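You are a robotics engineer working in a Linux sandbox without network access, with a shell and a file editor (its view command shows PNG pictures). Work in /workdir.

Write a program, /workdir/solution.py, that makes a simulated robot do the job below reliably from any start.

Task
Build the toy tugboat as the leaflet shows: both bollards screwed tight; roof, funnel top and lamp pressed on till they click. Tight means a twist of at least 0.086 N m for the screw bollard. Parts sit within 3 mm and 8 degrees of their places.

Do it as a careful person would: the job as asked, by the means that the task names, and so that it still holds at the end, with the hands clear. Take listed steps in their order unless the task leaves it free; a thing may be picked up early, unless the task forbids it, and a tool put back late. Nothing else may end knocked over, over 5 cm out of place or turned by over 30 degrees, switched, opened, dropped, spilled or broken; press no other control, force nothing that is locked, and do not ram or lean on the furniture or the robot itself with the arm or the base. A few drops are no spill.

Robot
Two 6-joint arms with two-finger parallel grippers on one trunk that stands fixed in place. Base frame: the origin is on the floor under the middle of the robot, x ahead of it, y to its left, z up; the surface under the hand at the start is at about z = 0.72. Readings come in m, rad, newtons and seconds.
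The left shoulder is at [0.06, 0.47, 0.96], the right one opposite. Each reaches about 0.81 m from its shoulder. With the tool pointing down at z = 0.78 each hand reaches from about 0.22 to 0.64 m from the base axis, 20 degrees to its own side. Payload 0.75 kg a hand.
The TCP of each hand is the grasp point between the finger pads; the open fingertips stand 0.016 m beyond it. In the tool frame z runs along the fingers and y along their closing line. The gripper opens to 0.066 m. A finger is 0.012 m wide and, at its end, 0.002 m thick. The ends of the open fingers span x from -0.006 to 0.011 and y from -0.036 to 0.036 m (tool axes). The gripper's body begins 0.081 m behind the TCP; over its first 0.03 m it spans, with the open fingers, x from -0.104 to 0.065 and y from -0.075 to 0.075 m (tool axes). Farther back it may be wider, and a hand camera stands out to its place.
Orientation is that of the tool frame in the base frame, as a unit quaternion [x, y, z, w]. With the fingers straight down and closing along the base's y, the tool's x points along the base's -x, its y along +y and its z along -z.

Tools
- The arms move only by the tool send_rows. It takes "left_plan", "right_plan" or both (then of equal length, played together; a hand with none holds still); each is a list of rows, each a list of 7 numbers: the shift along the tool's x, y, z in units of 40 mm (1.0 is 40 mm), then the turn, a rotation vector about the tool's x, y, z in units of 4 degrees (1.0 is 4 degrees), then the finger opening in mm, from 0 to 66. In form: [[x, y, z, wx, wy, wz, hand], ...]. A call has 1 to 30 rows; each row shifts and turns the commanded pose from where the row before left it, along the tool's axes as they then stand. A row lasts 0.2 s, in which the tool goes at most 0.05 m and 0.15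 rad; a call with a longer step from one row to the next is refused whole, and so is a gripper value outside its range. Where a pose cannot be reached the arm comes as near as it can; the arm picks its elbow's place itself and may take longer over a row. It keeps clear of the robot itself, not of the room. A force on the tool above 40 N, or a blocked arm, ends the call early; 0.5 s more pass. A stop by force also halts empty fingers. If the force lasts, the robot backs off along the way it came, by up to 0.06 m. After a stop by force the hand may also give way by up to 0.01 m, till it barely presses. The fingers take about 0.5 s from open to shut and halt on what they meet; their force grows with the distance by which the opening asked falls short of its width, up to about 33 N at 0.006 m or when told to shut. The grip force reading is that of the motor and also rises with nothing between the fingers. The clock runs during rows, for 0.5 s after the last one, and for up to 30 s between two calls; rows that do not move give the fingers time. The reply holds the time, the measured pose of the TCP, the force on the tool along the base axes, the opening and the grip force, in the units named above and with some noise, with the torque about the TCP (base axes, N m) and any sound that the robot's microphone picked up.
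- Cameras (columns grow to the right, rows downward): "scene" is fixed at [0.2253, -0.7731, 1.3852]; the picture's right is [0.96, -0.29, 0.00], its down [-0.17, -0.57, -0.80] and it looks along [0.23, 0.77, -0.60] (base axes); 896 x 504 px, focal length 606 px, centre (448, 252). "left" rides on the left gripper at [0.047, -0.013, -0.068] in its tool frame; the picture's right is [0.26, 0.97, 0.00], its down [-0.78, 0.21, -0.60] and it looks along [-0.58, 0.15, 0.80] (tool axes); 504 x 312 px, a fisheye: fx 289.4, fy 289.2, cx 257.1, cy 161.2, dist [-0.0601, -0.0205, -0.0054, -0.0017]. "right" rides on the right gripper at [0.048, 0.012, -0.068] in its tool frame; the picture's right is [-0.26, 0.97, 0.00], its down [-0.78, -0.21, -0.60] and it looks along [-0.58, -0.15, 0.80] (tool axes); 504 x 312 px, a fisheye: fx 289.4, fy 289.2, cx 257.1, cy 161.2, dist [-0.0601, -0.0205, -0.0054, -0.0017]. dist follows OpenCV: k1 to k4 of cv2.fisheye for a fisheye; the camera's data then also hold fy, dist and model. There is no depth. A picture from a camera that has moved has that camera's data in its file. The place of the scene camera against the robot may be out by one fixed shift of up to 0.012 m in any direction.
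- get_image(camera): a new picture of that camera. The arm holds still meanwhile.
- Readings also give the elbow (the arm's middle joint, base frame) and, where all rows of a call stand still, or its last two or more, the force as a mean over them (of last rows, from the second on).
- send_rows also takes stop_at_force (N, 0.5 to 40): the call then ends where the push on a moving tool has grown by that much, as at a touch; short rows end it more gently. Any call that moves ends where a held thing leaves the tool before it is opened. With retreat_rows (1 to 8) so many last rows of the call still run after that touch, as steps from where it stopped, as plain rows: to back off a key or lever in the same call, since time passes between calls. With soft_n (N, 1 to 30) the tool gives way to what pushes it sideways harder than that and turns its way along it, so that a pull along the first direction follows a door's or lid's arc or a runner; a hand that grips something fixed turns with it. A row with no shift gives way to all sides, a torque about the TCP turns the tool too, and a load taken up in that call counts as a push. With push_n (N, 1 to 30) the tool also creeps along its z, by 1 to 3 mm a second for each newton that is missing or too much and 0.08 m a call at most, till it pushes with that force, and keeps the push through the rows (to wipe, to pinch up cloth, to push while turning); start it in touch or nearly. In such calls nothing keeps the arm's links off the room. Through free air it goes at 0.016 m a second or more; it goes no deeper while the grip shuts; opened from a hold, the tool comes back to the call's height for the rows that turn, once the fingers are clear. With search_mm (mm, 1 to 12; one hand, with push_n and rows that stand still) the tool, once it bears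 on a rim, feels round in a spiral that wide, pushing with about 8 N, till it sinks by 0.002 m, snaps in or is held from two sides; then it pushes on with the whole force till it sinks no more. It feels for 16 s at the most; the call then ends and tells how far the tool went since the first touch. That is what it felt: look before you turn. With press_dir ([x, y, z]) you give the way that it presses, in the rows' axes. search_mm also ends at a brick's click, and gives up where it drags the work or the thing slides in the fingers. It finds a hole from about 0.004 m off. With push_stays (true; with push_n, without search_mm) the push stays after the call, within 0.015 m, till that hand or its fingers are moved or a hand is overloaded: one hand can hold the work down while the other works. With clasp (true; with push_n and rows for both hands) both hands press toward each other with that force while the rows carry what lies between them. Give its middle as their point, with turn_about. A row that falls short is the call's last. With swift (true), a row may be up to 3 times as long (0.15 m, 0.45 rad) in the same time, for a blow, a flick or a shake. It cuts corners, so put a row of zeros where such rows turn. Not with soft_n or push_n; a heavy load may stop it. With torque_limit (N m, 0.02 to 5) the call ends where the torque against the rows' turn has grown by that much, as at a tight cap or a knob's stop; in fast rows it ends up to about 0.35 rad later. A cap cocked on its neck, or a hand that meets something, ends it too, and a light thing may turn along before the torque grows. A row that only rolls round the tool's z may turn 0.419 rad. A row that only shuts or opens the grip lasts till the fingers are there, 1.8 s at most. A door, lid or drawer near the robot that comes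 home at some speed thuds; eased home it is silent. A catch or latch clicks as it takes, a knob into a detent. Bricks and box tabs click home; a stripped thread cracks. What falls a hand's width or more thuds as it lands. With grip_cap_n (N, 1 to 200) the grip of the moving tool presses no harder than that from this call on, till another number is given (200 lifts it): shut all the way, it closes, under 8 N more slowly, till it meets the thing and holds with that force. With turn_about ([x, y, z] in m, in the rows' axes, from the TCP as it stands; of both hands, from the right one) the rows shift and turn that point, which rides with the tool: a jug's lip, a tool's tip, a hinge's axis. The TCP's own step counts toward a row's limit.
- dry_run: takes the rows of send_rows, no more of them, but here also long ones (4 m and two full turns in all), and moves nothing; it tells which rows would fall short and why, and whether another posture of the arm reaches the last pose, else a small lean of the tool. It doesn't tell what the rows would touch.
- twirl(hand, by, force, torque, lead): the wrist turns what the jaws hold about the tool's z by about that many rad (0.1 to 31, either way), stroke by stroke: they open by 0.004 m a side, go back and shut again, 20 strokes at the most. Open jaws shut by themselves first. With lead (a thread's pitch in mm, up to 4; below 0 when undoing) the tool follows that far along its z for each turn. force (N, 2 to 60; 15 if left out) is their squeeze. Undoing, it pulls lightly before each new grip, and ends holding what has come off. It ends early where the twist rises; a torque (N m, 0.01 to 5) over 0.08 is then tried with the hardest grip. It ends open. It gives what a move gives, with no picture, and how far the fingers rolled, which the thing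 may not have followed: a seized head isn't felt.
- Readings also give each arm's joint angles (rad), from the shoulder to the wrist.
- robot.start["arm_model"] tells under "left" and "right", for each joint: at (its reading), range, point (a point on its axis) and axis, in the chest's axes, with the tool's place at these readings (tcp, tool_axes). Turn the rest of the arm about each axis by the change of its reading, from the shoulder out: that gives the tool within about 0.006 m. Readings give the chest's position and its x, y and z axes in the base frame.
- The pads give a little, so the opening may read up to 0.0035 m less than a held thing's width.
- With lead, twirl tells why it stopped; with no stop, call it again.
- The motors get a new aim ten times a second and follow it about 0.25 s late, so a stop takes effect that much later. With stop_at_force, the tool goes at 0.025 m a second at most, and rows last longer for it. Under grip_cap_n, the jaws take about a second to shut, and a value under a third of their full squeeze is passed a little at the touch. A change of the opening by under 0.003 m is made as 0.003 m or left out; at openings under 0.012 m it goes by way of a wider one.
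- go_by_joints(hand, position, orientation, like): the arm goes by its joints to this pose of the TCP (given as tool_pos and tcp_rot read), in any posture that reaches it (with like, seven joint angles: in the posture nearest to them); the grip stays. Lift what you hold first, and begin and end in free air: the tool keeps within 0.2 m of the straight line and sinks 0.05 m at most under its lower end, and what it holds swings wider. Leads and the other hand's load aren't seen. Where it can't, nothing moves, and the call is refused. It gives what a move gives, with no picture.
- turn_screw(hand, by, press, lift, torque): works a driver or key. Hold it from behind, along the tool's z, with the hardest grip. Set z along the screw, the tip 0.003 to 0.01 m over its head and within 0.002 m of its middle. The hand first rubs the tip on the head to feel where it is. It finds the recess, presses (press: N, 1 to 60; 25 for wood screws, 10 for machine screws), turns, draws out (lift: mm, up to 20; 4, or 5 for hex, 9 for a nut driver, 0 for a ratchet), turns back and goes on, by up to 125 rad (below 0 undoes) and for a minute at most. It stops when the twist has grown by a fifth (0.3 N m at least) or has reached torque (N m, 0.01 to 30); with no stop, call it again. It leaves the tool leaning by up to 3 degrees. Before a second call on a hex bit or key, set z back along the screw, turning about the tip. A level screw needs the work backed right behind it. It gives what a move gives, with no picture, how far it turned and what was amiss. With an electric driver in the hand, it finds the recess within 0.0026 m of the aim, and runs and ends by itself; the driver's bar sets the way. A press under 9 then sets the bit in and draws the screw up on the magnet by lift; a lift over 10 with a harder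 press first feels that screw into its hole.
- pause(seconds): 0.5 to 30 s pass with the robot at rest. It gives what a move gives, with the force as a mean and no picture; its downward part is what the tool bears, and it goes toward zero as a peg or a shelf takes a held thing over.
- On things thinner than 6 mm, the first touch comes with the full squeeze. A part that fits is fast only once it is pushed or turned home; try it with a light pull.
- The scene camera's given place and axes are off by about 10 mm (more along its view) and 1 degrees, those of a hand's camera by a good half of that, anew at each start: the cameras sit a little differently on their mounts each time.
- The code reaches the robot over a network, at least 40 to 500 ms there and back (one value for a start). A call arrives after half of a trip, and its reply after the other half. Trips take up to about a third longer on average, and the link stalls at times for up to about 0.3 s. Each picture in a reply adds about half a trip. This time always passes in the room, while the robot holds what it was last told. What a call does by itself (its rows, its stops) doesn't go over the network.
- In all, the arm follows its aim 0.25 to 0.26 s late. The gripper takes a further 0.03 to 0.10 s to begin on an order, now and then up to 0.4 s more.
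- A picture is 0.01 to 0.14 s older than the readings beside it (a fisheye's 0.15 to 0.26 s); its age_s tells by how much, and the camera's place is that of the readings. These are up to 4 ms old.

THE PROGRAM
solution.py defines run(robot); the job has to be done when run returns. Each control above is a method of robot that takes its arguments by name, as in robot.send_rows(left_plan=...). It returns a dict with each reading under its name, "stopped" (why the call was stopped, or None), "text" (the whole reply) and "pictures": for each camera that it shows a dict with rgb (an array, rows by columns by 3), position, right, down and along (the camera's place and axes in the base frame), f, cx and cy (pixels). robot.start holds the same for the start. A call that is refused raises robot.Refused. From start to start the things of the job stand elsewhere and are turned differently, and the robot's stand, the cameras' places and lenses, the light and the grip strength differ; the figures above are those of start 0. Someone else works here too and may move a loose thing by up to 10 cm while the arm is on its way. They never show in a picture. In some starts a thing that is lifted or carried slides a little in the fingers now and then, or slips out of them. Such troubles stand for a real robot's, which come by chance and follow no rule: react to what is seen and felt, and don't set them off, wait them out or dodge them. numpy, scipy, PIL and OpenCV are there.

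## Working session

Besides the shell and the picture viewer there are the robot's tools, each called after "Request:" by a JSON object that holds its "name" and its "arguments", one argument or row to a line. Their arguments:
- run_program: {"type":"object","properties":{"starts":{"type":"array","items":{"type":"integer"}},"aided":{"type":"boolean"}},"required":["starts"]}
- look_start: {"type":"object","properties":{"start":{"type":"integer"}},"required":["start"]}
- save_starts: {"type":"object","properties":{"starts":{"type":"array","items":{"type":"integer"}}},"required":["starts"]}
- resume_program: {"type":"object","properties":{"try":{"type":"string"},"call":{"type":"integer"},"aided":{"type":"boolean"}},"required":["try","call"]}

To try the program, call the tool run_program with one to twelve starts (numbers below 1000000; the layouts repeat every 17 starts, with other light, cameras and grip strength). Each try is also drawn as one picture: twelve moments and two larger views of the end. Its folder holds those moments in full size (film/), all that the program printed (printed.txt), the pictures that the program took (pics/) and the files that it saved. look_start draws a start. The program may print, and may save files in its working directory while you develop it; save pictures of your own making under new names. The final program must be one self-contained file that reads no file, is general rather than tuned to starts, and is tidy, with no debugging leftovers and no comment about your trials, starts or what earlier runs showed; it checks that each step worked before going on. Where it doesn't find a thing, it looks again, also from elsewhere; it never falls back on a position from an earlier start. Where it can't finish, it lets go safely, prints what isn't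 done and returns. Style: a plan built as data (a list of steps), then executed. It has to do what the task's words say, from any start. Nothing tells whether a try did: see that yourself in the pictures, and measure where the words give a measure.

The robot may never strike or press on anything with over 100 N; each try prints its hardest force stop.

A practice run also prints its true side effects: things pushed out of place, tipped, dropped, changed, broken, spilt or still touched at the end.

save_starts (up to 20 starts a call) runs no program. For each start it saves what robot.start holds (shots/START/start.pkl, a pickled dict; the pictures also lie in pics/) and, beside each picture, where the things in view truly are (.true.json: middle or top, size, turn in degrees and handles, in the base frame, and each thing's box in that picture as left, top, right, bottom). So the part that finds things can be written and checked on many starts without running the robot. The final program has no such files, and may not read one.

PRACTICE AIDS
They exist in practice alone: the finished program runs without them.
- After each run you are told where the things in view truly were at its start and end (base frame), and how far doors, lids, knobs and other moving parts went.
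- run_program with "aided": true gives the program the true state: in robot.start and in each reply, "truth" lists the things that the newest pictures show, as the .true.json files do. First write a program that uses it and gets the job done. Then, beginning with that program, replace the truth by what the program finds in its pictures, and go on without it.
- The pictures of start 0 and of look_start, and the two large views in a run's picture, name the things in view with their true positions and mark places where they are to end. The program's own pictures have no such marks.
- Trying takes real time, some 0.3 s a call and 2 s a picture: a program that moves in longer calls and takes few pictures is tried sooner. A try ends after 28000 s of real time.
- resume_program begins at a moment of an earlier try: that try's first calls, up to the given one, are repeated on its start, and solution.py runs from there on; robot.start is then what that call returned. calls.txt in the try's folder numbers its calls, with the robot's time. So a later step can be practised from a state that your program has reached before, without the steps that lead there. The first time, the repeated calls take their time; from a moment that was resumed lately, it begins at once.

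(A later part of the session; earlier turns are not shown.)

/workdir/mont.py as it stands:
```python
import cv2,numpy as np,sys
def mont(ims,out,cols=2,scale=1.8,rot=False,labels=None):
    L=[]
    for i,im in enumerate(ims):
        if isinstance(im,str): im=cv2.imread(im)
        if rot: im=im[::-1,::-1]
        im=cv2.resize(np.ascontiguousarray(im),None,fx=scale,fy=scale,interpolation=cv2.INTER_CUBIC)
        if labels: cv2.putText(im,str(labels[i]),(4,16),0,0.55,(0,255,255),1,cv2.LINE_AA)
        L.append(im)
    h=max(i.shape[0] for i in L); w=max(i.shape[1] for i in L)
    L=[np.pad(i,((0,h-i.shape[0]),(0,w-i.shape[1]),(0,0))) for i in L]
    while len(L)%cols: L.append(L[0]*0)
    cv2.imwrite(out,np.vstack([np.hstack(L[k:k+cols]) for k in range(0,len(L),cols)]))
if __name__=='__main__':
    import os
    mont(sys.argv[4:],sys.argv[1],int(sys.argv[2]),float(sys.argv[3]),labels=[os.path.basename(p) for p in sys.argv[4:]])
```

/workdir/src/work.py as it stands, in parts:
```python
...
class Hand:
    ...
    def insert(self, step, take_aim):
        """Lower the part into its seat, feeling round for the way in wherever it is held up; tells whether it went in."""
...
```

Request:
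{"name": "run_program", "arguments": {
  "starts": [120,121,122,123,124,125,126,127,128,129]
}}

```text
start 120: the program ran to its end; ended at 1720 s after 945 calls; force stops 0; side effects: none; picture: runs/048_start120/film.png
truly, at the start (base frame, m): ballast weight middle [0.569, 0.376, 0.738], turned 92.0 degrees; ballast weight middle [0.345, 0.267, 0.738], turned 82.0 degrees; toy tug deck middle [0.355, 0.035, 0.737], turned -89.0 degrees; toy tug cabin middle [0.582, -0.277, 0.771], turned 68.0 degrees; wheelhouse middle [0.485, -0.17, 0.746], turned -88.0 degrees; red funnel ring middle [0.389, -0.212, 0.735], turned -137.0 degrees; white funnel ring middle [0.287, -0.132, 0.735], turned -12.0 degrees; red funnel ring middle [0.374, -0.286, 0.735], turned 46.0 degrees; toy mast middle [0.325, -0.192, 0.761], turned -83.0 degrees; pennant middle [0.594, -0.143, 0.737], turned -27.0 degrees; life ring middle [0.356, 0.377, 0.733], turned -117.0 degrees; toy barrel middle [0.523, 0.228, 0.742], turned -24.0 degrees; life ring middle [0.411, 0.339, 0.733], turned -21.0 degrees; toy barrel middle [0.3, 0.311, 0.742], turned -54.0 degrees; paddle wheel middle [0.487, 0.299, 0.751], turned -34.0 degrees; screw bollard middle [0.285, 0.38, 0.738], turned -15.0 degrees
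truly, at the end (base frame, m): toy tug deck middle [0.509, 0.021, 0.781], turned -90.0 degrees; toy tug cabin middle [0.509, 0.02, 0.821], turned -90.0 degrees; wheelhouse middle [0.508, -0.007, 0.832], turned -90.0 degrees; red funnel ring middle [0.508, 0.046, 0.821], turned 149.0 degrees; white funnel ring middle [0.508, 0.046, 0.835], turned 34.0 degrees; red funnel ring middle [0.508, 0.046, 0.849], turned -17.0 degrees; toy mast middle [0.508, -0.008, 0.89], turned -7.0 degrees; pennant middle [0.508, 0.005, 0.892], turned -91.0 degrees; life ring middle [0.473, 0.096, 0.783], turned -149.0 degrees; toy barrel middle [0.539, -0.05, 0.792], turned 67.0 degrees; life ring middle [0.544, 0.096, 0.783], turned 54.0 degrees; toy barrel middle [0.481, -0.051, 0.792], turned 21.0 degrees; paddle wheel middle [0.509, 0.187, 0.764], turned -90.0 degrees; screw bollard middle [0.509, -0.083, 0.788], turned 40.0 degrees; screw bollard middle [0.508, 0.131, 0.788], turned -180.0 degrees; wheelhouse roof middle [0.508, -0.007, 0.858], turned 91.0 degrees
The tugboat is built.

start 121: the program ran to its end; ended at 1744 s after 885 calls; force stops 0; side effects: none; picture: runs/048_start121/film.png
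truly, at the start (base frame, m): ballast weight middle [0.56, 0.228, 0.738], turned -50.0 degrees; ballast weight middle [0.505, 0.298, 0.738], turned 143.0 degrees; toy tug deck middle [0.305, 0.085, 0.737], turned -89.0 degrees; toy tug cabin middle [0.534, -0.188, 0.771], turned -126.0 degrees; wheelhouse middle [0.564, -0.022, 0.746], turned -97.0 degrees; red funnel ring middle [0.464, -0.098, 0.735], turned 79.0 degrees; white funnel ring middle [0.377, -0.206, 0.735], turned -84.0 degrees; red funnel ring middle [0.297, -0.239, 0.735], turned -114.0 degrees; toy mast middle [0.275, -0.142, 0.761], turned -83.0 degrees; pennant middle [0.232, -0.257, 0.737], turned 94.0 degrees; life ring middle [0.512, 0.426, 0.733], turned 161.0 degrees; toy barrel middle [0.427, 0.288, 0.742], turned -32.0 degrees; life ring middle [0.261, 0.328, 0.733], turned -161.0 degrees; toy barrel middle [0.443, 0.333, 0.742], turned 110.0 degrees; paddle wheel middle [0.342, 0.297, 0.751], turned 179.0 degrees; screw bollard middle [0.335, 0.426, 0.738], turned 132.0 degrees
truly, at the end (base frame, m): toy tug deck middle [0.46, 0.07, 0.781], turned -90.0 degrees; toy tug cabin middle [0.459, 0.071, 0.821], turned -90.0 degrees; wheelhouse middle [0.459, 0.043, 0.832], turned -90.0 degrees; red funnel ring middle [0.459, 0.096, 0.821], turned 7.0 degrees; white funnel ring middle [0.46, 0.097, 0.835], turned 19.0 degrees; red funnel ring middle [0.46, 0.097, 0.849], turned -175.0 degrees; toy mast middle [0.458, 0.043, 0.89], turned -26.0 degrees; pennant middle [0.459, 0.056, 0.892], turned -92.0 degrees; life ring middle [0.495, 0.146, 0.783], turned 138.0 degrees; toy barrel middle [0.431, -0.001, 0.792], turned 16.0 degrees; life ring middle [0.426, 0.146, 0.783], turned 171.0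 degrees; toy barrel middle [0.488, -0.001, 0.792], turned 5.0 degrees; paddle wheel middle [0.461, 0.237, 0.764], turned -90.0 degrees; screw bollard middle [0.46, 0.18, 0.788], turned 92.0 degrees; screw bollard middle [0.458, -0.034, 0.788], turned -47.0 degrees; wheelhouse roof middle [0.459, 0.043, 0.858], turned -90.0 degrees
The tugboat is built.

start 122: the program ran to its end; ended at 1802 s after 963 calls; force stops 0; side effects: none; picture: runs/048_start122/film.png
truly, at the start (base frame, m): ballast weight middle [0.297, 0.378, 0.738], turned -10.0 degrees; ballast weight middle [0.453, 0.274, 0.738], turned -101.0 degrees; toy tug deck middle [0.355, 0.035, 0.737], turned -89.0 degrees; toy tug cabin middle [0.575, -0.23, 0.771], turned -88.0 degrees; wheelhouse middle [0.395, -0.146, 0.746], turned -171.0 degrees; red funnel ring middle [0.281, -0.19, 0.735], turned -113.0 degrees; white funnel ring middle [0.28, -0.287, 0.735], turned 59.0 degrees; red funnel ring middle [0.608, -0.084, 0.735], turned -30.0 degrees; toy mast middle [0.325, -0.192, 0.761], turned -83.0 degrees; pennant middle [0.453, -0.162, 0.737], turned 50.0 degrees; life ring middle [0.353, 0.37, 0.733], turned -30.0 degrees; toy barrel middle [0.555, 0.247, 0.742], turned 93.0 degrees; life ring middle [0.399, 0.264, 0.733], turned 136.0 degrees; toy barrel middle [0.332, 0.286, 0.742], turned 87.0 degrees; paddle wheel middle [0.534, 0.327, 0.751], turned 25.0 degrees; screw bollard middle [0.607, 0.196, 0.738], turned -49.0 degrees
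truly, at the end (base frame, m): toy tug deck middle [0.51, 0.021, 0.781], turned -90.0 degrees; toy tug cabin middle [0.51, 0.022, 0.821], turned -89.0 degrees; wheelhouse middle [0.511, -0.005, 0.832], turned -89.0 degrees; red funnel ring middle [0.51, 0.048, 0.849], turned 54.0 degrees; white funnel ring middle [0.51, 0.048, 0.835], turned 23.0 degrees; red funnel ring middle [0.509, 0.048, 0.821], turned -52.0 degrees; toy mast middle [0.511, -0.004, 0.89], turned -3.0 degrees; pennant middle [0.511, 0.008, 0.892], turned -88.0 degrees; life ring middle [0.475, 0.097, 0.783], turned 6.0 degrees; toy barrel middle [0.481, -0.05, 0.792], turned 37.0 degrees; life ring middle [0.544, 0.097, 0.783], turned -146.0 degrees; toy barrel middle [0.539, -0.049, 0.792], turned 152.0 degrees; paddle wheel middle [0.509, 0.187, 0.764], turned -90.0 degrees; screw bollard middle [0.51, -0.083, 0.788], turned -42.0 degrees; screw bollard middle [0.508, 0.131, 0.788], turned -14.0 degrees; wheelhouse roof middle [0.511, -0.005, 0.857], turned -89.0 degrees
The tugboat is built.

start 123: the program ran to its end; ended at 1917 s after 982 calls; force stops 0; side effects: none; picture: runs/048_start123/film.png
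truly, at the start (base frame, m): ballast weight middle [0.59, 0.372, 0.738], turned 28.0 degrees; ballast weight middle [0.353, 0.279, 0.738], turned -167.0 degrees; toy tug deck middle [0.405, 0.035, 0.737], turned -89.0 degrees; toy tug cabin middle [0.625, -0.23, 0.771], turned -88.0 degrees; wheelhouse middle [0.547, -0.192, 0.746], turned -1.0 degrees; red funnel ring middle [0.455, -0.155, 0.735], turned -86.0 degrees; white funnel ring middle [0.458, -0.265, 0.735], turned 72.0 degrees; red funnel ring middle [0.404, -0.279, 0.735], turned -176.0 degrees; toy mast middle [0.375, -0.192, 0.761], turned -83.0 degrees; pennant middle [0.348, -0.243, 0.737], turned -55.0 degrees; life ring middle [0.38, 0.345, 0.733], turned -91.0 degrees; toy barrel middle [0.378, 0.234, 0.742], turned 37.0 degrees; life ring middle [0.436, 0.28, 0.733], turned 70.0 degrees; toy barrel middle [0.556, 0.32, 0.742], turned -20.0 degrees; paddle wheel middle [0.62, 0.292, 0.751], turned -18.0 degrees; screw bollard middle [0.51, 0.363, 0.738], turned -120.0 degrees
truly, at the end (base frame, m): toy tug deck middle [0.559, 0.024, 0.781], turned -90.0 degrees; toy tug cabin middle [0.56, 0.024, 0.821], turned -90.0 degrees; wheelhouse middle [0.561, -0.002, 0.832], turned 90.0 degrees; red funnel ring middle [0.559, 0.05, 0.821], turned 12.0 degrees; white funnel ring middle [0.559, 0.05, 0.835], turned 26.0 degrees; red funnel ring middle [0.56, 0.05, 0.849], turned 131.0 degrees; toy mast middle [0.561, -0.002, 0.89], turned -145.0 degrees; pennant middle [0.561, 0.01, 0.892], turned -90.0 degrees; life ring middle [0.524, 0.099, 0.783], turned 12.0 degrees; toy barrel middle [0.53, -0.047, 0.792], turned -58.0 degrees; life ring middle [0.594, 0.1, 0.783], turned -15.0 degrees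; toy barrel middle [0.588, -0.047, 0.792], turned -113.0 degrees; paddle wheel middle [0.559, 0.188, 0.764], turned -90.0 degrees; screw bollard middle [0.56, -0.081, 0.788], turned -93.0 degrees; screw bollard middle [0.558, 0.133, 0.788], turned 121.0 degrees; wheelhouse roof middle [0.561, -0.002, 0.857], turned -89.0 degrees
The tugboat is built.

start 124: the program ran to its end; ended at 241 s after 237 calls; force stops 0; side effects: none; picture: runs/048_start124/film.png
truly, at the start (base frame, m): ballast weight middle [0.552, -0.019, 0.738], turned 179.0 degrees; ballast weight middle [0.388, 0.139, 0.738], turned 5.0 degrees; toy tug deck middle [0.305, -0.115, 0.737], turned -89.0 degrees; toy tug cabin middle [0.538, -0.407, 0.771], turned 121.0 degrees; wheelhouse middle [0.435, -0.32, 0.746], turned -88.0 degrees; red funnel ring middle [0.548, -0.299, 0.735], turned -75.0 degrees; white funnel ring middle [0.355, -0.429, 0.735], turned -89.0 degrees; red funnel ring middle [0.391, -0.373, 0.735], turned -99.0 degrees; toy mast middle [0.275, -0.342, 0.761], turned -83.0 degrees; pennant middle [0.338, -0.339, 0.737], turned 134.0 degrees; life ring middle [0.405, 0.199, 0.733], turned -137.0 degrees; toy barrel middle [0.344, 0.109, 0.742], turned 0.0 degrees; life ring middle [0.28, 0.127, 0.733], turned -83.0 degrees; toy barrel middle [0.27, 0.068, 0.742], turned -95.0 degrees; paddle wheel middle [0.525, 0.165, 0.751], turned -89.0 degrees; screw bollard middle [0.501, 0.22, 0.738], turned 5.0 degrees
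truly, at the end (base frame, m): ballast weight middle [0.552, -0.019, 0.738], turned 179.0 degrees; ballast weight middle [0.388, 0.139, 0.738], turned 5.0 degrees; toy tug deck middle [0.305, -0.115, 0.737], turned -89.0 degrees; toy tug cabin middle [0.538, -0.407, 0.771], turned 121.0 degrees; wheelhouse middle [0.435, -0.32, 0.746], turned -88.0 degrees; red funnel ring middle [0.548, -0.299, 0.735], turned -75.0 degrees; white funnel ring middle [0.355, -0.429, 0.735], turned -89.0 degrees; red funnel ring middle [0.391, -0.373, 0.735], turned -99.0 degrees; toy mast middle [0.275, -0.342, 0.761], turned -83.0 degrees; pennant middle [0.338, -0.339, 0.737], turned 134.0 degrees; life ring middle [0.405, 0.199, 0.733], turned -137.0 degrees; toy barrel middle [0.344, 0.109, 0.742], turned 0.0 degrees; life ring middle [0.28, 0.127, 0.733], turned -83.0 degrees; toy barrel middle [0.27, 0.068, 0.742], turned -95.0 degrees; paddle wheel middle [0.525, 0.165, 0.751], turned -89.0 degrees; screw bollard middle [0.501, 0.22, 0.738], turned 5.0 degrees
survey: the hull and the deck do not show
survey: the hull and the deck do not show
survey: the hull and the deck do not show
survey: the hull and the deck do not show
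survey: the hull and the deck do not show
survey: the hull and the deck do not show
survey: the hull and the deck do not show
Giving up: survey keeps going wrong.
Not done: aft ballast weight, fore ballast weight, deck, aft bollard, fore bollard, port barrel, starboard barrel, port life ring, starboard life ring, cabin, lower red funnel ring, white funnel ring, upper red funnel ring, funnel top, wheelhouse, roof, mast, pennant, lamp, paddle wheel.

start 125: the program ran to its end; ended at 2224 s after 1206 calls; force stops 0; side effects: none; picture: runs/048_start125/film.png
truly, at the start (base frame, m): ballast weight middle [0.439, 0.4, 0.738], turned -72.0 degrees; ballast weight middle [0.494, 0.351, 0.738], turned 28.0 degrees; toy tug deck middle [0.355, 0.085, 0.737], turned -89.0 degrees; toy tug cabin middle [0.604, -0.178, 0.771], turned 75.0 degrees; wheelhouse middle [0.316, -0.208, 0.746], turned 53.0 degrees; red funnel ring middle [0.603, 0.049, 0.735], turned 18.0 degrees; white funnel ring middle [0.422, -0.245, 0.735], turned 5.0 degrees; red funnel ring middle [0.418, -0.161, 0.735], turned -124.0 degrees; toy mast middle [0.325, -0.142, 0.761], turned -83.0 degrees; pennant middle [0.31, -0.073, 0.737], turned -3.0 degrees; life ring middle [0.33, 0.395, 0.733], turned -91.0 degrees; toy barrel middle [0.38, 0.268, 0.742], turned -95.0 degrees; life ring middle [0.344, 0.335, 0.733], turned 62.0 degrees; toy barrel middle [0.297, 0.308, 0.742], turned -17.0 degrees; paddle wheel middle [0.55, 0.337, 0.751], turned 2.0 degrees; screw bollard middle [0.611, 0.42, 0.738], turned 32.0 degrees
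truly, at the end (base frame, m): toy tug deck middle [0.51, 0.071, 0.781], turned -89.0 degrees; toy tug cabin middle [0.51, 0.071, 0.821], turned -89.0 degrees; wheelhouse middle [0.51, 0.043, 0.832], turned -89.0 degrees; red funnel ring middle [0.509, 0.097, 0.821], turned -55.0 degrees; white funnel ring middle [0.509, 0.096, 0.835], turned -43.0 degrees; red funnel ring middle [0.509, 0.097, 0.849], turned -177.0 degrees; toy mast middle [0.511, 0.043, 0.89], turned -57.0 degrees; pennant middle [0.511, 0.055, 0.892], turned -91.0 degrees; life ring middle [0.475, 0.147, 0.783], turned -122.0 degrees; toy barrel middle [0.54, 0.001, 0.792], turned -22.0 degrees; life ring middle [0.544, 0.147, 0.783], turned -43.0 degrees; toy barrel middle [0.482, 0.0, 0.792], turned -148.0 degrees; paddle wheel middle [0.509, 0.237, 0.764], turned -90.0 degrees; screw bollard middle [0.51, -0.033, 0.788], turned 34.0 degrees; screw bollard middle [0.508, 0.181, 0.788], turned -131.0 degrees; wheelhouse roof middle [0.51, 0.043, 0.858], turned -89.0 degrees
fore ballast weight: the ballast weight does not sit in its place
The tugboat is built.

start 126: the program ran to its end; ended at 1699 s after 953 calls; force stops 0; side effects: none; picture: runs/048_start126/film.png
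truly, at the start (base frame, m): ballast weight middle [0.466, 0.221, 0.738], turned 65.0 degrees; ballast weight middle [0.435, 0.125, 0.738], turned -84.0 degrees; toy tug deck middle [0.275, -0.079, 0.737], turned 101.0 degrees; toy tug cabin middle [0.525, -0.38, 0.771], turned -88.0 degrees; wheelhouse middle [0.457, -0.326, 0.746], turned -90.0 degrees; red funnel ring middle [0.352, -0.284, 0.735], turned -163.0 degrees; white funnel ring middle [0.373, -0.446, 0.735], turned -73.0 degrees; red funnel ring middle [0.322, -0.347, 0.735], turned -39.0 degrees; toy mast middle [0.275, -0.342, 0.761], turned -83.0 degrees; pennant middle [0.239, -0.386, 0.737], turned 65.0 degrees; life ring middle [0.28, 0.195, 0.733], turned -91.0 degrees; toy barrel middle [0.517, 0.078, 0.742], turned -145.0 degrees; life ring middle [0.401, 0.189, 0.733], turned -163.0 degrees; toy barrel middle [0.334, 0.096, 0.742], turned 125.0 degrees; paddle wheel middle [0.54, 0.158, 0.751], turned 172.0 degrees; screw bollard middle [0.341, 0.21, 0.738], turned -74.0 degrees
truly, at the end (base frame, m): toy tug deck middle [0.46, -0.126, 0.781], turned -90.0 degrees; toy tug cabin middle [0.459, -0.125, 0.821], turned -90.0 degrees; wheelhouse middle [0.459, -0.152, 0.832], turned -90.0 degrees; red funnel ring middle [0.459, -0.099, 0.821], turned -117.0 degrees; white funnel ring middle [0.459, -0.099, 0.835], turned -75.0 degrees; red funnel ring middle [0.459, -0.099, 0.849], turned 6.0 degrees; toy mast middle [0.46, -0.151, 0.89], turned -74.0 degrees; pennant middle [0.459, -0.139, 0.892], turned -86.0 degrees; life ring middle [0.424, -0.05, 0.783], turned -1.0 degrees; toy barrel middle [0.431, -0.197, 0.792], turned -149.0 degrees; life ring middle [0.494, -0.05, 0.783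], turned -91.0 degrees; toy barrel middle [0.489, -0.196, 0.792], turned 93.0 degrees; paddle wheel middle [0.46, 0.039, 0.764], turned 90.0 degrees; screw bollard middle [0.46, -0.231, 0.788], turned -133.0 degrees; screw bollard middle [0.459, -0.017, 0.788], turned 22.0 degrees; wheelhouse roof middle [0.459, -0.152, 0.857], turned -90.0 degrees
The tugboat is built.

start 127: the program ran to its end; ended at 1852 s after 1043 calls; force stops 0; side effects: none; picture: runs/048_start127/film.png
truly, at the start (base frame, m): ballast weight middle [0.36, 0.244, 0.738], turned 27.0 degrees; ballast weight middle [0.547, 0.149, 0.738], turned 167.0 degrees; toy tug deck middle [0.355, -0.065, 0.737], turned -89.0 degrees; toy tug cabin middle [0.569, -0.323, 0.771], turned -65.0 degrees; wheelhouse middle [0.485, -0.27, 0.746], turned -88.0 degrees; red funnel ring middle [0.405, -0.255, 0.735], turned -86.0 degrees; white funnel ring middle [0.405, -0.379, 0.735], turned -89.0 degrees; red funnel ring middle [0.602, -0.212, 0.735], turned 152.0 degrees; toy mast middle [0.325, -0.292, 0.761], turned -83.0 degrees; pennant middle [0.386, -0.332, 0.737], turned -179.0 degrees; life ring middle [0.282, 0.278, 0.733], turned -165.0 degrees; toy barrel middle [0.343, 0.198, 0.742], turned 61.0 degrees; life ring middle [0.297, 0.135, 0.733], turned -35.0 degrees; toy barrel middle [0.479, 0.142, 0.742], turned -20.0 degrees; paddle wheel middle [0.575, 0.215, 0.751], turned -89.0 degrees; screw bollard middle [0.288, 0.21, 0.738], turned 57.0 degrees
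truly, at the end (base frame, m): toy tug deck middle [0.512, -0.077, 0.781], turned -90.0 degrees; toy tug cabin middle [0.513, -0.077, 0.821], turned -90.0 degrees; wheelhouse middle [0.513, -0.103, 0.832], turned -90.0 degrees; red funnel ring middle [0.513, -0.051, 0.849], turned 16.0 degrees; white funnel ring middle [0.513, -0.051, 0.835], turned 46.0 degrees; red funnel ring middle [0.513, -0.051, 0.821], turned 139.0 degrees; toy mast middle [0.513, -0.103, 0.89], turned -178.0 degrees; pennant middle [0.514, -0.091, 0.892], turned -91.0 degrees; life ring middle [0.477, -0.002, 0.783], turned 60.0 degrees; life ring middle [0.547, -0.001, 0.783], turned -80.0 degrees; toy barrel middle [0.484, -0.148, 0.792], turned -83.0 degrees; paddle wheel middle [0.511, 0.087, 0.764], turned -89.0 degrees; screw bollard middle [0.511, 0.032, 0.788], turned 146.0 degrees; wheelhouse roof middle [0.513, -0.103, 0.858], turned -90.0 degrees; funnel top middle [0.512, -0.051, 0.865], turned -118.0 degrees; masthead lamp middle [0.513, -0.103, 0.925], turned -140.0 degrees
The tugboat is built.

start 128: the program ran to its end; ended at 1650 s after 904 calls; force stops 0; side effects: none; picture: runs/048_start128/film.png
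truly, at the start (base frame, m): ballast weight middle [0.485, 0.345, 0.738], turned -84.0 degrees; ballast weight middle [0.388, 0.292, 0.738], turned -60.0 degrees; toy tug deck middle [0.355, 0.035, 0.737], turned -89.0 degrees; toy tug cabin middle [0.575, -0.177, 0.771], turned 2.0 degrees; wheelhouse middle [0.485, -0.17, 0.746], turned -88.0 degrees; red funnel ring middle [0.369, -0.176, 0.735], turned -112.0 degrees; white funnel ring middle [0.556, -0.26, 0.735], turned -56.0 degrees; red funnel ring middle [0.615, -0.099, 0.735], turned -7.0 degrees; toy mast middle [0.325, -0.192, 0.761], turned -83.0 degrees; pennant middle [0.623, -0.274, 0.737], turned -155.0 degrees; life ring middle [0.589, 0.374, 0.733], turned -103.0 degrees; toy barrel middle [0.547, 0.226, 0.742], turned 28.0 degrees; life ring middle [0.33, 0.277, 0.733], turned -83.0 degrees; toy barrel middle [0.324, 0.197, 0.742], turned 66.0 degrees; paddle wheel middle [0.575, 0.315, 0.751], turned -89.0 degrees; screw bollard middle [0.363, 0.348, 0.738], turned -126.0 degrees
truly, at the end (base frame, m): toy tug deck middle [0.509, 0.022, 0.781], turned -92.0 degrees; toy tug cabin middle [0.509, 0.022, 0.821], turned -92.0 degrees; wheelhouse middle [0.509, -0.005, 0.832], turned -92.0 degrees; red funnel ring middle [0.51, 0.048, 0.849], turned 163.0 degrees; white funnel ring middle [0.51, 0.048, 0.835], turned -88.0 degrees; red funnel ring middle [0.51, 0.048, 0.821], turned -11.0 degrees; toy mast middle [0.509, -0.005, 0.89], turned -152.0 degrees; pennant middle [0.509, 0.008, 0.892], turned -91.0 degrees; life ring middle [0.546, 0.096, 0.783], turned -76.0 degrees; toy barrel middle [0.479, -0.048, 0.792], turned 54.0 degrees; life ring middle [0.476, 0.098, 0.783], turned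 -97.0 degrees; toy barrel middle [0.537, -0.051, 0.792], turned -4.0 degrees; paddle wheel middle [0.514, 0.188, 0.764], turned -91.0 degrees; screw bollard middle [0.507, -0.082, 0.788], turned 14.0 degrees; screw bollard middle [0.512, 0.131, 0.788], turned 149.0 degrees; wheelhouse roof middle [0.509, -0.005, 0.858], turned -92.0 degrees
The tugboat is built.

start 129: the program ran to its end; ended at 1906 s after 1010 calls; force stops 0; side effects: none; picture: runs/048_start129/film.png
truly, at the start (base frame, m): ballast weight middle [0.529, 0.327, 0.738], turned -29.0 degrees; ballast weight middle [0.505, 0.247, 0.738], turned 137.0 degrees; toy tug deck middle [0.355, -0.015, 0.737], turned -89.0 degrees; toy tug cabin middle [0.594, -0.317, 0.771], turned -179.0 degrees; wheelhouse middle [0.498, -0.233, 0.746], turned 177.0 degrees; red funnel ring middle [0.358, -0.339, 0.735], turned -160.0 degrees; white funnel ring middle [0.302, -0.335, 0.735], turned -101.0 degrees; red funnel ring middle [0.35, -0.19, 0.735], turned -86.0 degrees; toy mast middle [0.325, -0.242, 0.761], turned -83.0 degrees; pennant middle [0.607, -0.215, 0.737], turned -107.0 degrees; life ring middle [0.318, 0.302, 0.733], turned 19.0 degrees; toy barrel middle [0.343, 0.185, 0.742], turned -160.0 degrees; life ring middle [0.314, 0.241, 0.733], turned 145.0 degrees; toy barrel middle [0.415, 0.152, 0.742], turned 10.0 degrees; paddle wheel middle [0.584, 0.201, 0.751], turned -162.0 degrees; screw bollard middle [0.42, 0.32, 0.738], turned -117.0 degrees
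truly, at the end (base frame, m): toy tug deck middle [0.509, -0.029, 0.781], turned -90.0 degrees; toy tug cabin middle [0.509, -0.029, 0.821], turned -90.0 degrees; wheelhouse middle [0.509, -0.057, 0.832], turned -90.0 degrees; red funnel ring middle [0.508, -0.004, 0.849], turned 144.0 degrees; white funnel ring middle [0.508, -0.004, 0.835], turned 166.0 degrees; red funnel ring middle [0.509, -0.004, 0.821], turned 22.0 degrees; toy mast middle [0.509, -0.056, 0.89], turned 11.0 degrees; pennant middle [0.51, -0.044, 0.892], turned -90.0 degrees; life ring middle [0.474, 0.046, 0.783], turned -116.0 degrees; toy barrel middle [0.538, -0.1, 0.792], turned -139.0 degrees; life ring middle [0.544, 0.047, 0.783], turned -123.0 degrees; toy barrel middle [0.48, -0.1, 0.792], turned 38.0 degrees; paddle wheel middle [0.51, 0.136, 0.764], turned 90.0 degrees; screw bollard middle [0.509, 0.08, 0.788], turned -138.0 degrees; screw bollard middle [0.509, -0.134, 0.788], turned -96.0 degrees; wheelhouse roof middle [0.509, -0.057, 0.857], turned -90.0 degrees
deck: the deck is not where it was
deck: the right arm was stopped: stopped in row 5 (right hand): the held thing left the tool; the commanded pose is now the measured one
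aft bollard: the left arm was stopped: stopped in row 5 (left hand): the held thing left the tool; the commanded pose is now the measured one
The tugboat is built.
```

```bash
cd /workdir; ls runs/048_start120/film; P=runs/048_start124/pics; ls $P | grep png | sort -n | head -16 | tr '\n' ' '; python3 mont.py v/a.png 3 1.0 $(ls $P/*.png | grep -v 000_ | sort -t/ -k4 -n | head -12); python3 - <<'EOF'
import cv2,glob,os,sys
sys.path.insert(0,'/workdir')
from mont import mont
ims=[];lab=[]
for s in (120,121,122,123,125,126,127,128,129):
    f=sorted(glob.glob(f'/workdir/runs/048_start{s}/pics/*.png'),key=lambda f:int(os.path.basename(f).split('_')[0]))[-2]
    ims.append(f);lab.append(f'{s} {os.path.basename(f)}')
mont(ims,'/workdir/v/b.png',3,1.25,rot=True,labels=lab)
EOF
```

```text
00_0s.png
01_57s.png
02_97s.png
03_190s.png
04_265s.png
05_416s.png
06_571s.png
07_847s.png
08_993s.png
09_1221s.png
10_1430s.png
11_1720s.png
000_left.png 000_right.png 000_scene.png 006_right.png 011_right.png 013_right.png 018_right.png 021_right.png 026_right.png 028_right.png 033_right.png 034_right.png 036_right.png 039_right.png 041_right.png 045_right.png 
```

View /workdir/v/a.png

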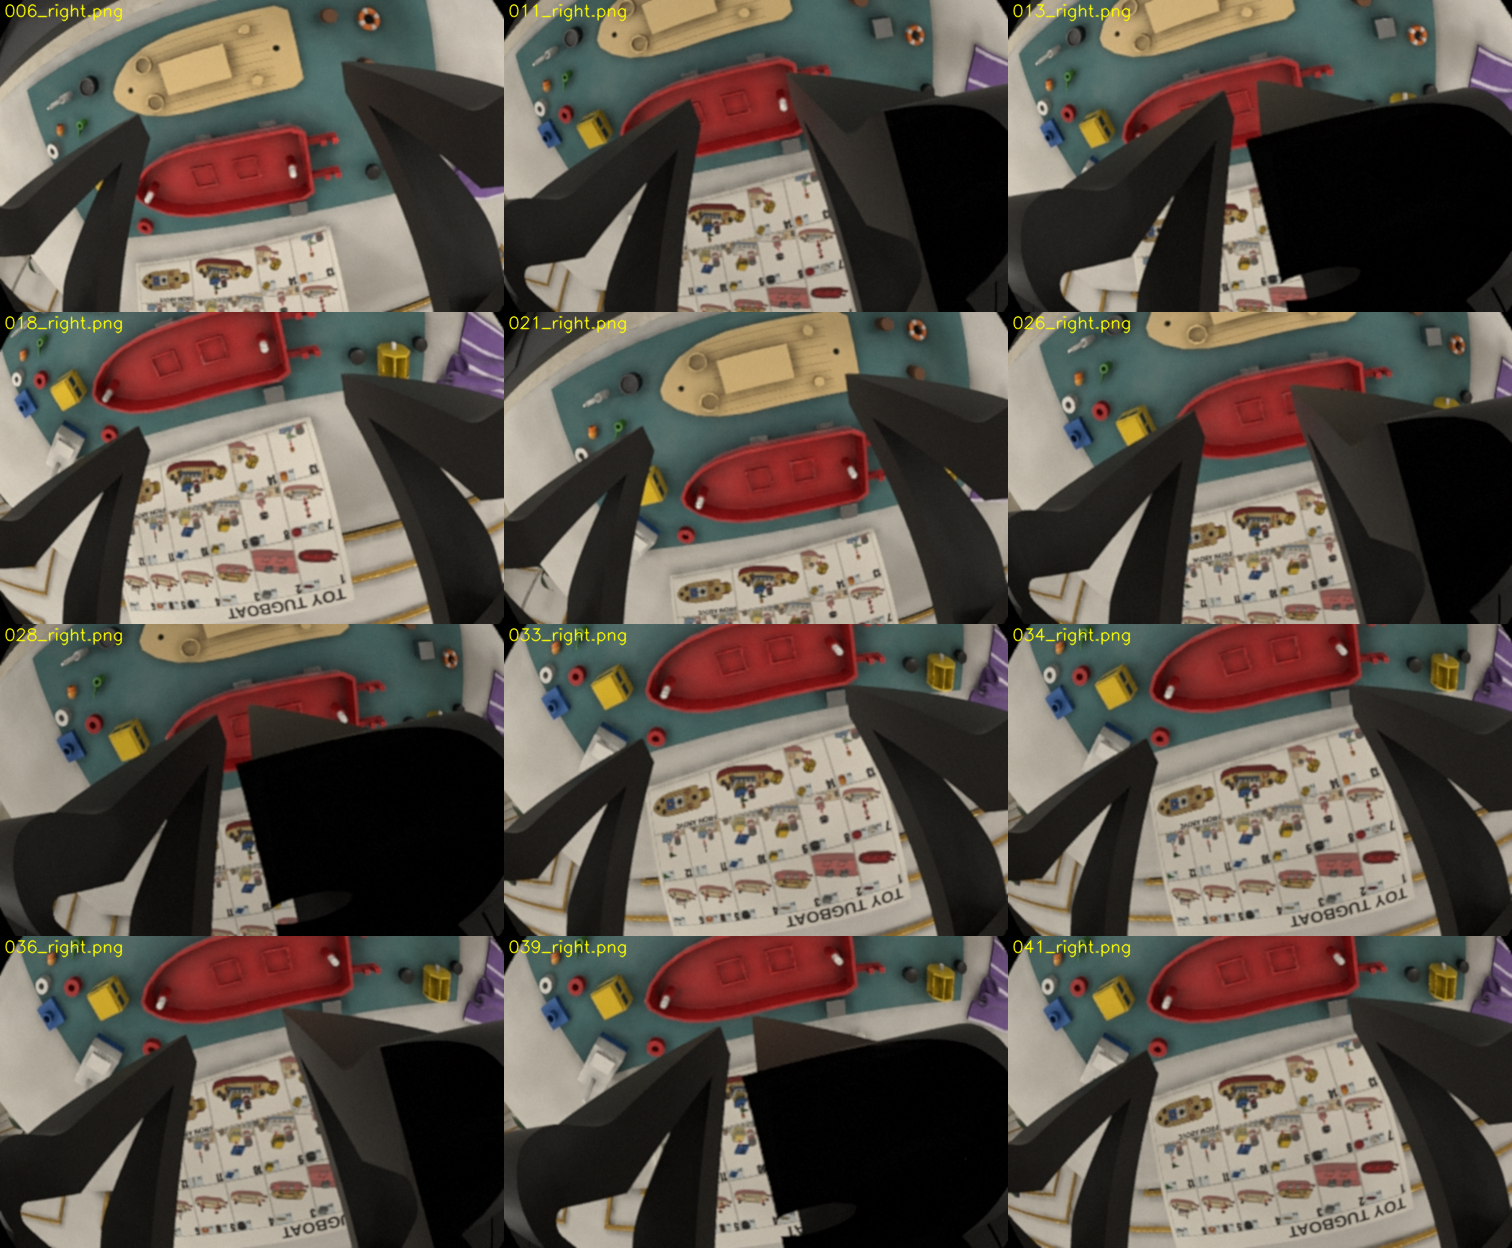

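View /workdir/v/b.png

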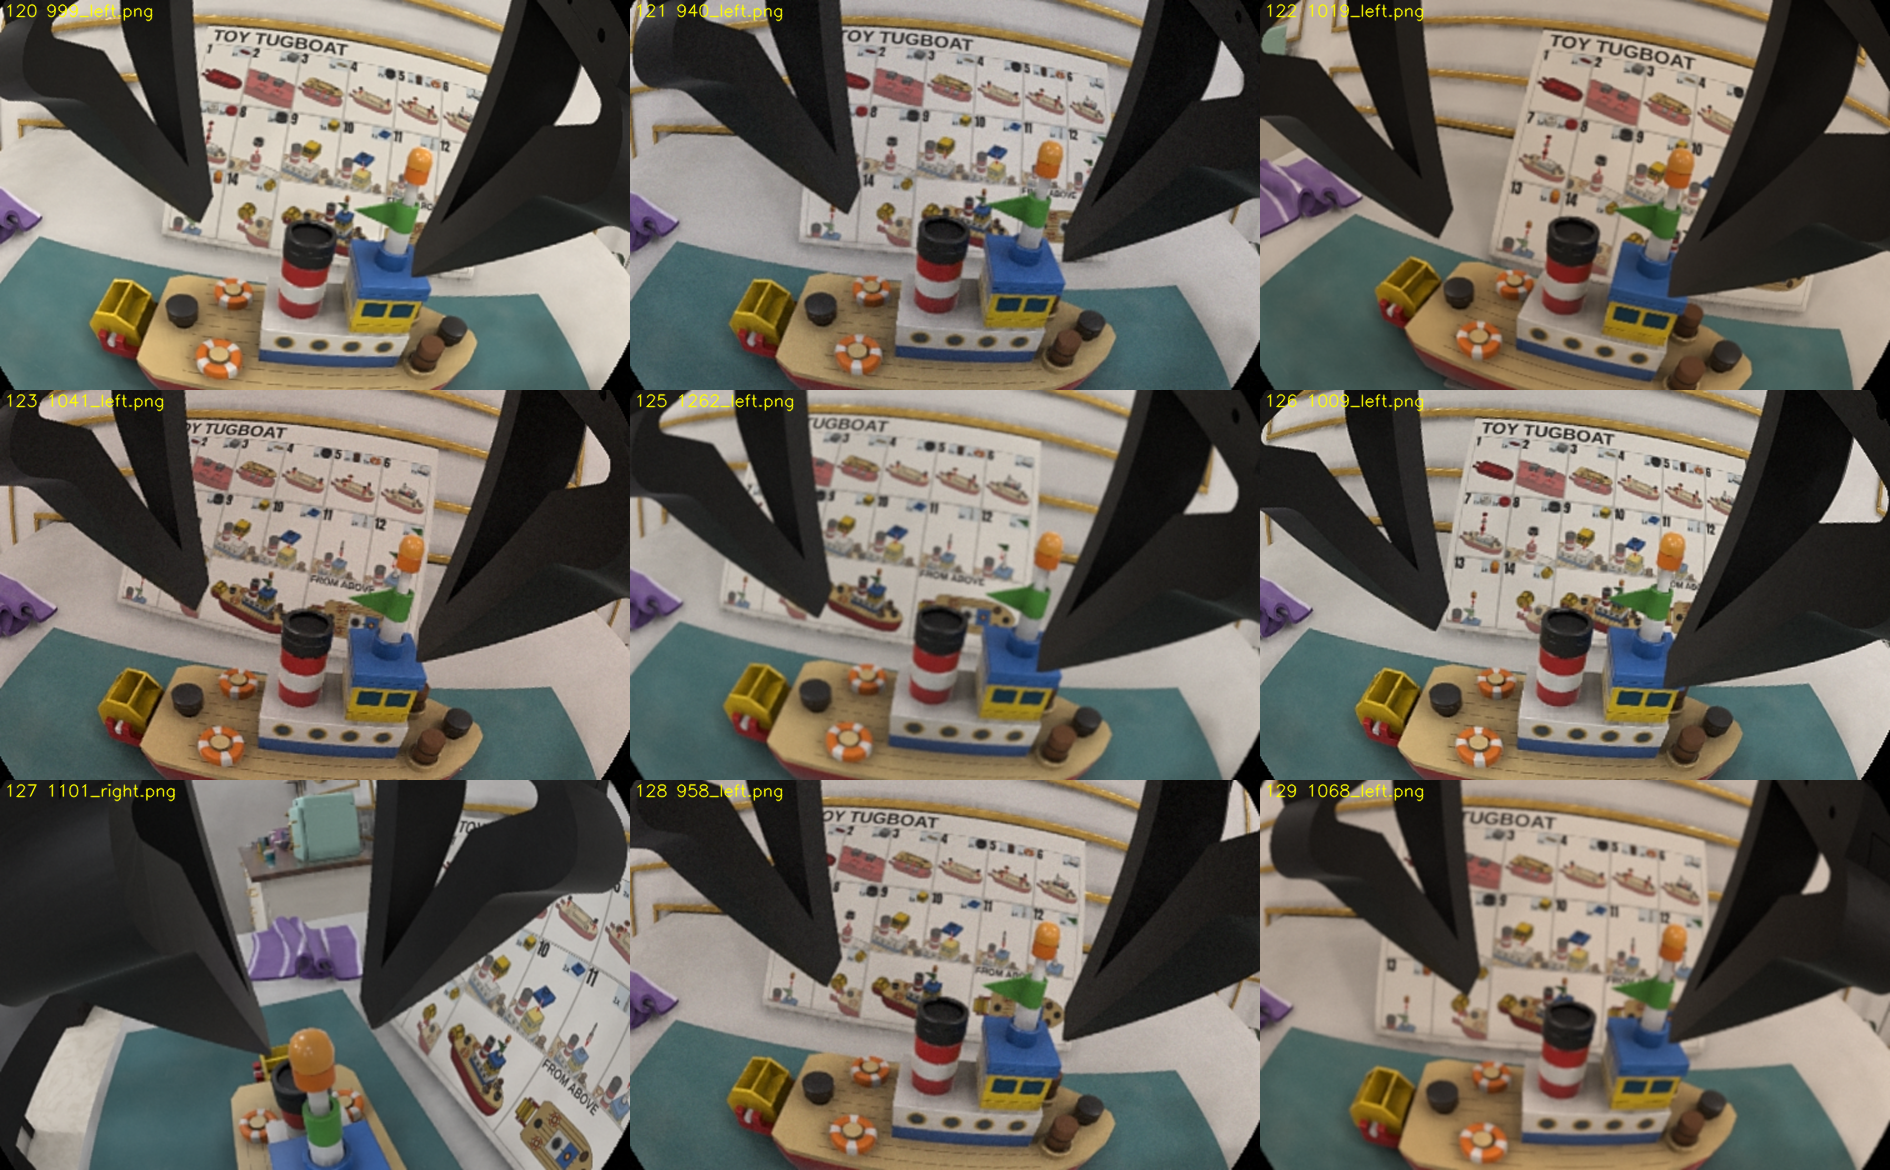

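```bash
cd /workdir; ls; cmp solution.py final_048.py && echo same; wc -l src/*.py solution.py; cat dev/emu.py
```

```text
build.py
dev
final_035.py
final_044.py
final_048.py
m.sh
mont.py
pics
runs
shots
solution.py
src
src_bak_027
src_bak_028
src_bak_029
src_bak_031
src_bak_032
src_bak_033
src_bak_034
src_bak_035
src_bak_041
src_bak_043
src_bak_044
start0
v
same
   309 src/arm.py
   295 src/bench.py
   258 src/geo.py
   185 src/job.py
   214 src/parts.py
   280 src/plan.py
   370 src/scene.py
   162 src/space.py
    37 src/steps.py
   183 src/vis.py
   497 src/work.py
  2758 solution.py
  5548 total
"""feed the pictures of a try without logs to the program; the arms are ideal between pictures"""
from harness import *
import json,glob
class Fake:
    n=0; Refused=RuntimeError
def emulate(run,out='/tmp/emu'):
    files=[f for f in sorted(glob.glob(f'/workdir/runs/{run}/pics/*.png'),key=lambda f:int(os.path.basename(f).split('_')[0])) if not os.path.basename(f).startswith('000_')]
    os.makedirs(out,exist_ok=True); os.chdir(out); H.robot=Fake(); H.log=open('log.txt','w'); width=[0.02]
    def load(f):
        d=json.load(open(f[:-4]+'.json')); d['rgb']=cv2.imread(f)[...,::-1]; return Picture(d)
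    def read(self,reply):
        self.joints=self.angles=joints_for(inverse(self.shoulder)@load(f'/workdir/runs/{run}/pics/000_{self.side}.png').given@inverse(self.nominal_mount)); self.opening=0.066; self.force=np.zeros(3); self.twist=0
    def send(self,aims,**o):
        self.aim=np.array(aims[-1]); self.joints=self.aim+self.lag(self.joints,self.way); self.opening=self.grip or width[0]-0.5*MM
    def photograph(self):
        if not files or self.side not in files[0]: raise TimeUp()
        f=files.pop(0); H.robot.n=int(os.path.basename(f).split('_')[0]); p=load(f)
        self.joints=self.angles=joints_for(inverse(self.shoulder)@p.given@inverse(self.nominal_mount)); self.aim=self.joints-self.lag(self.joints,self.way); return p
    real=Hand.close_on
    def close_on(self,move): width[0]=move.width; return real(self,move)
    Arm.read,Arm.send,Arm.photograph,Arm.get_in_step,Hand.close_on=read,send,photograph,lambda s:None,close_on
    r=Fake(); r.start={}; H.job=job=Job(r); job.files=files; return job
if __name__=='__main__':
    job=emulate(sys.argv[1]); last=int(sys.argv[2]); job.files[:]=[f for f in job.files if int(os.path.basename(f).split('_')[0])<=last]
    try: job.build()
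    except TimeUp: pass
```

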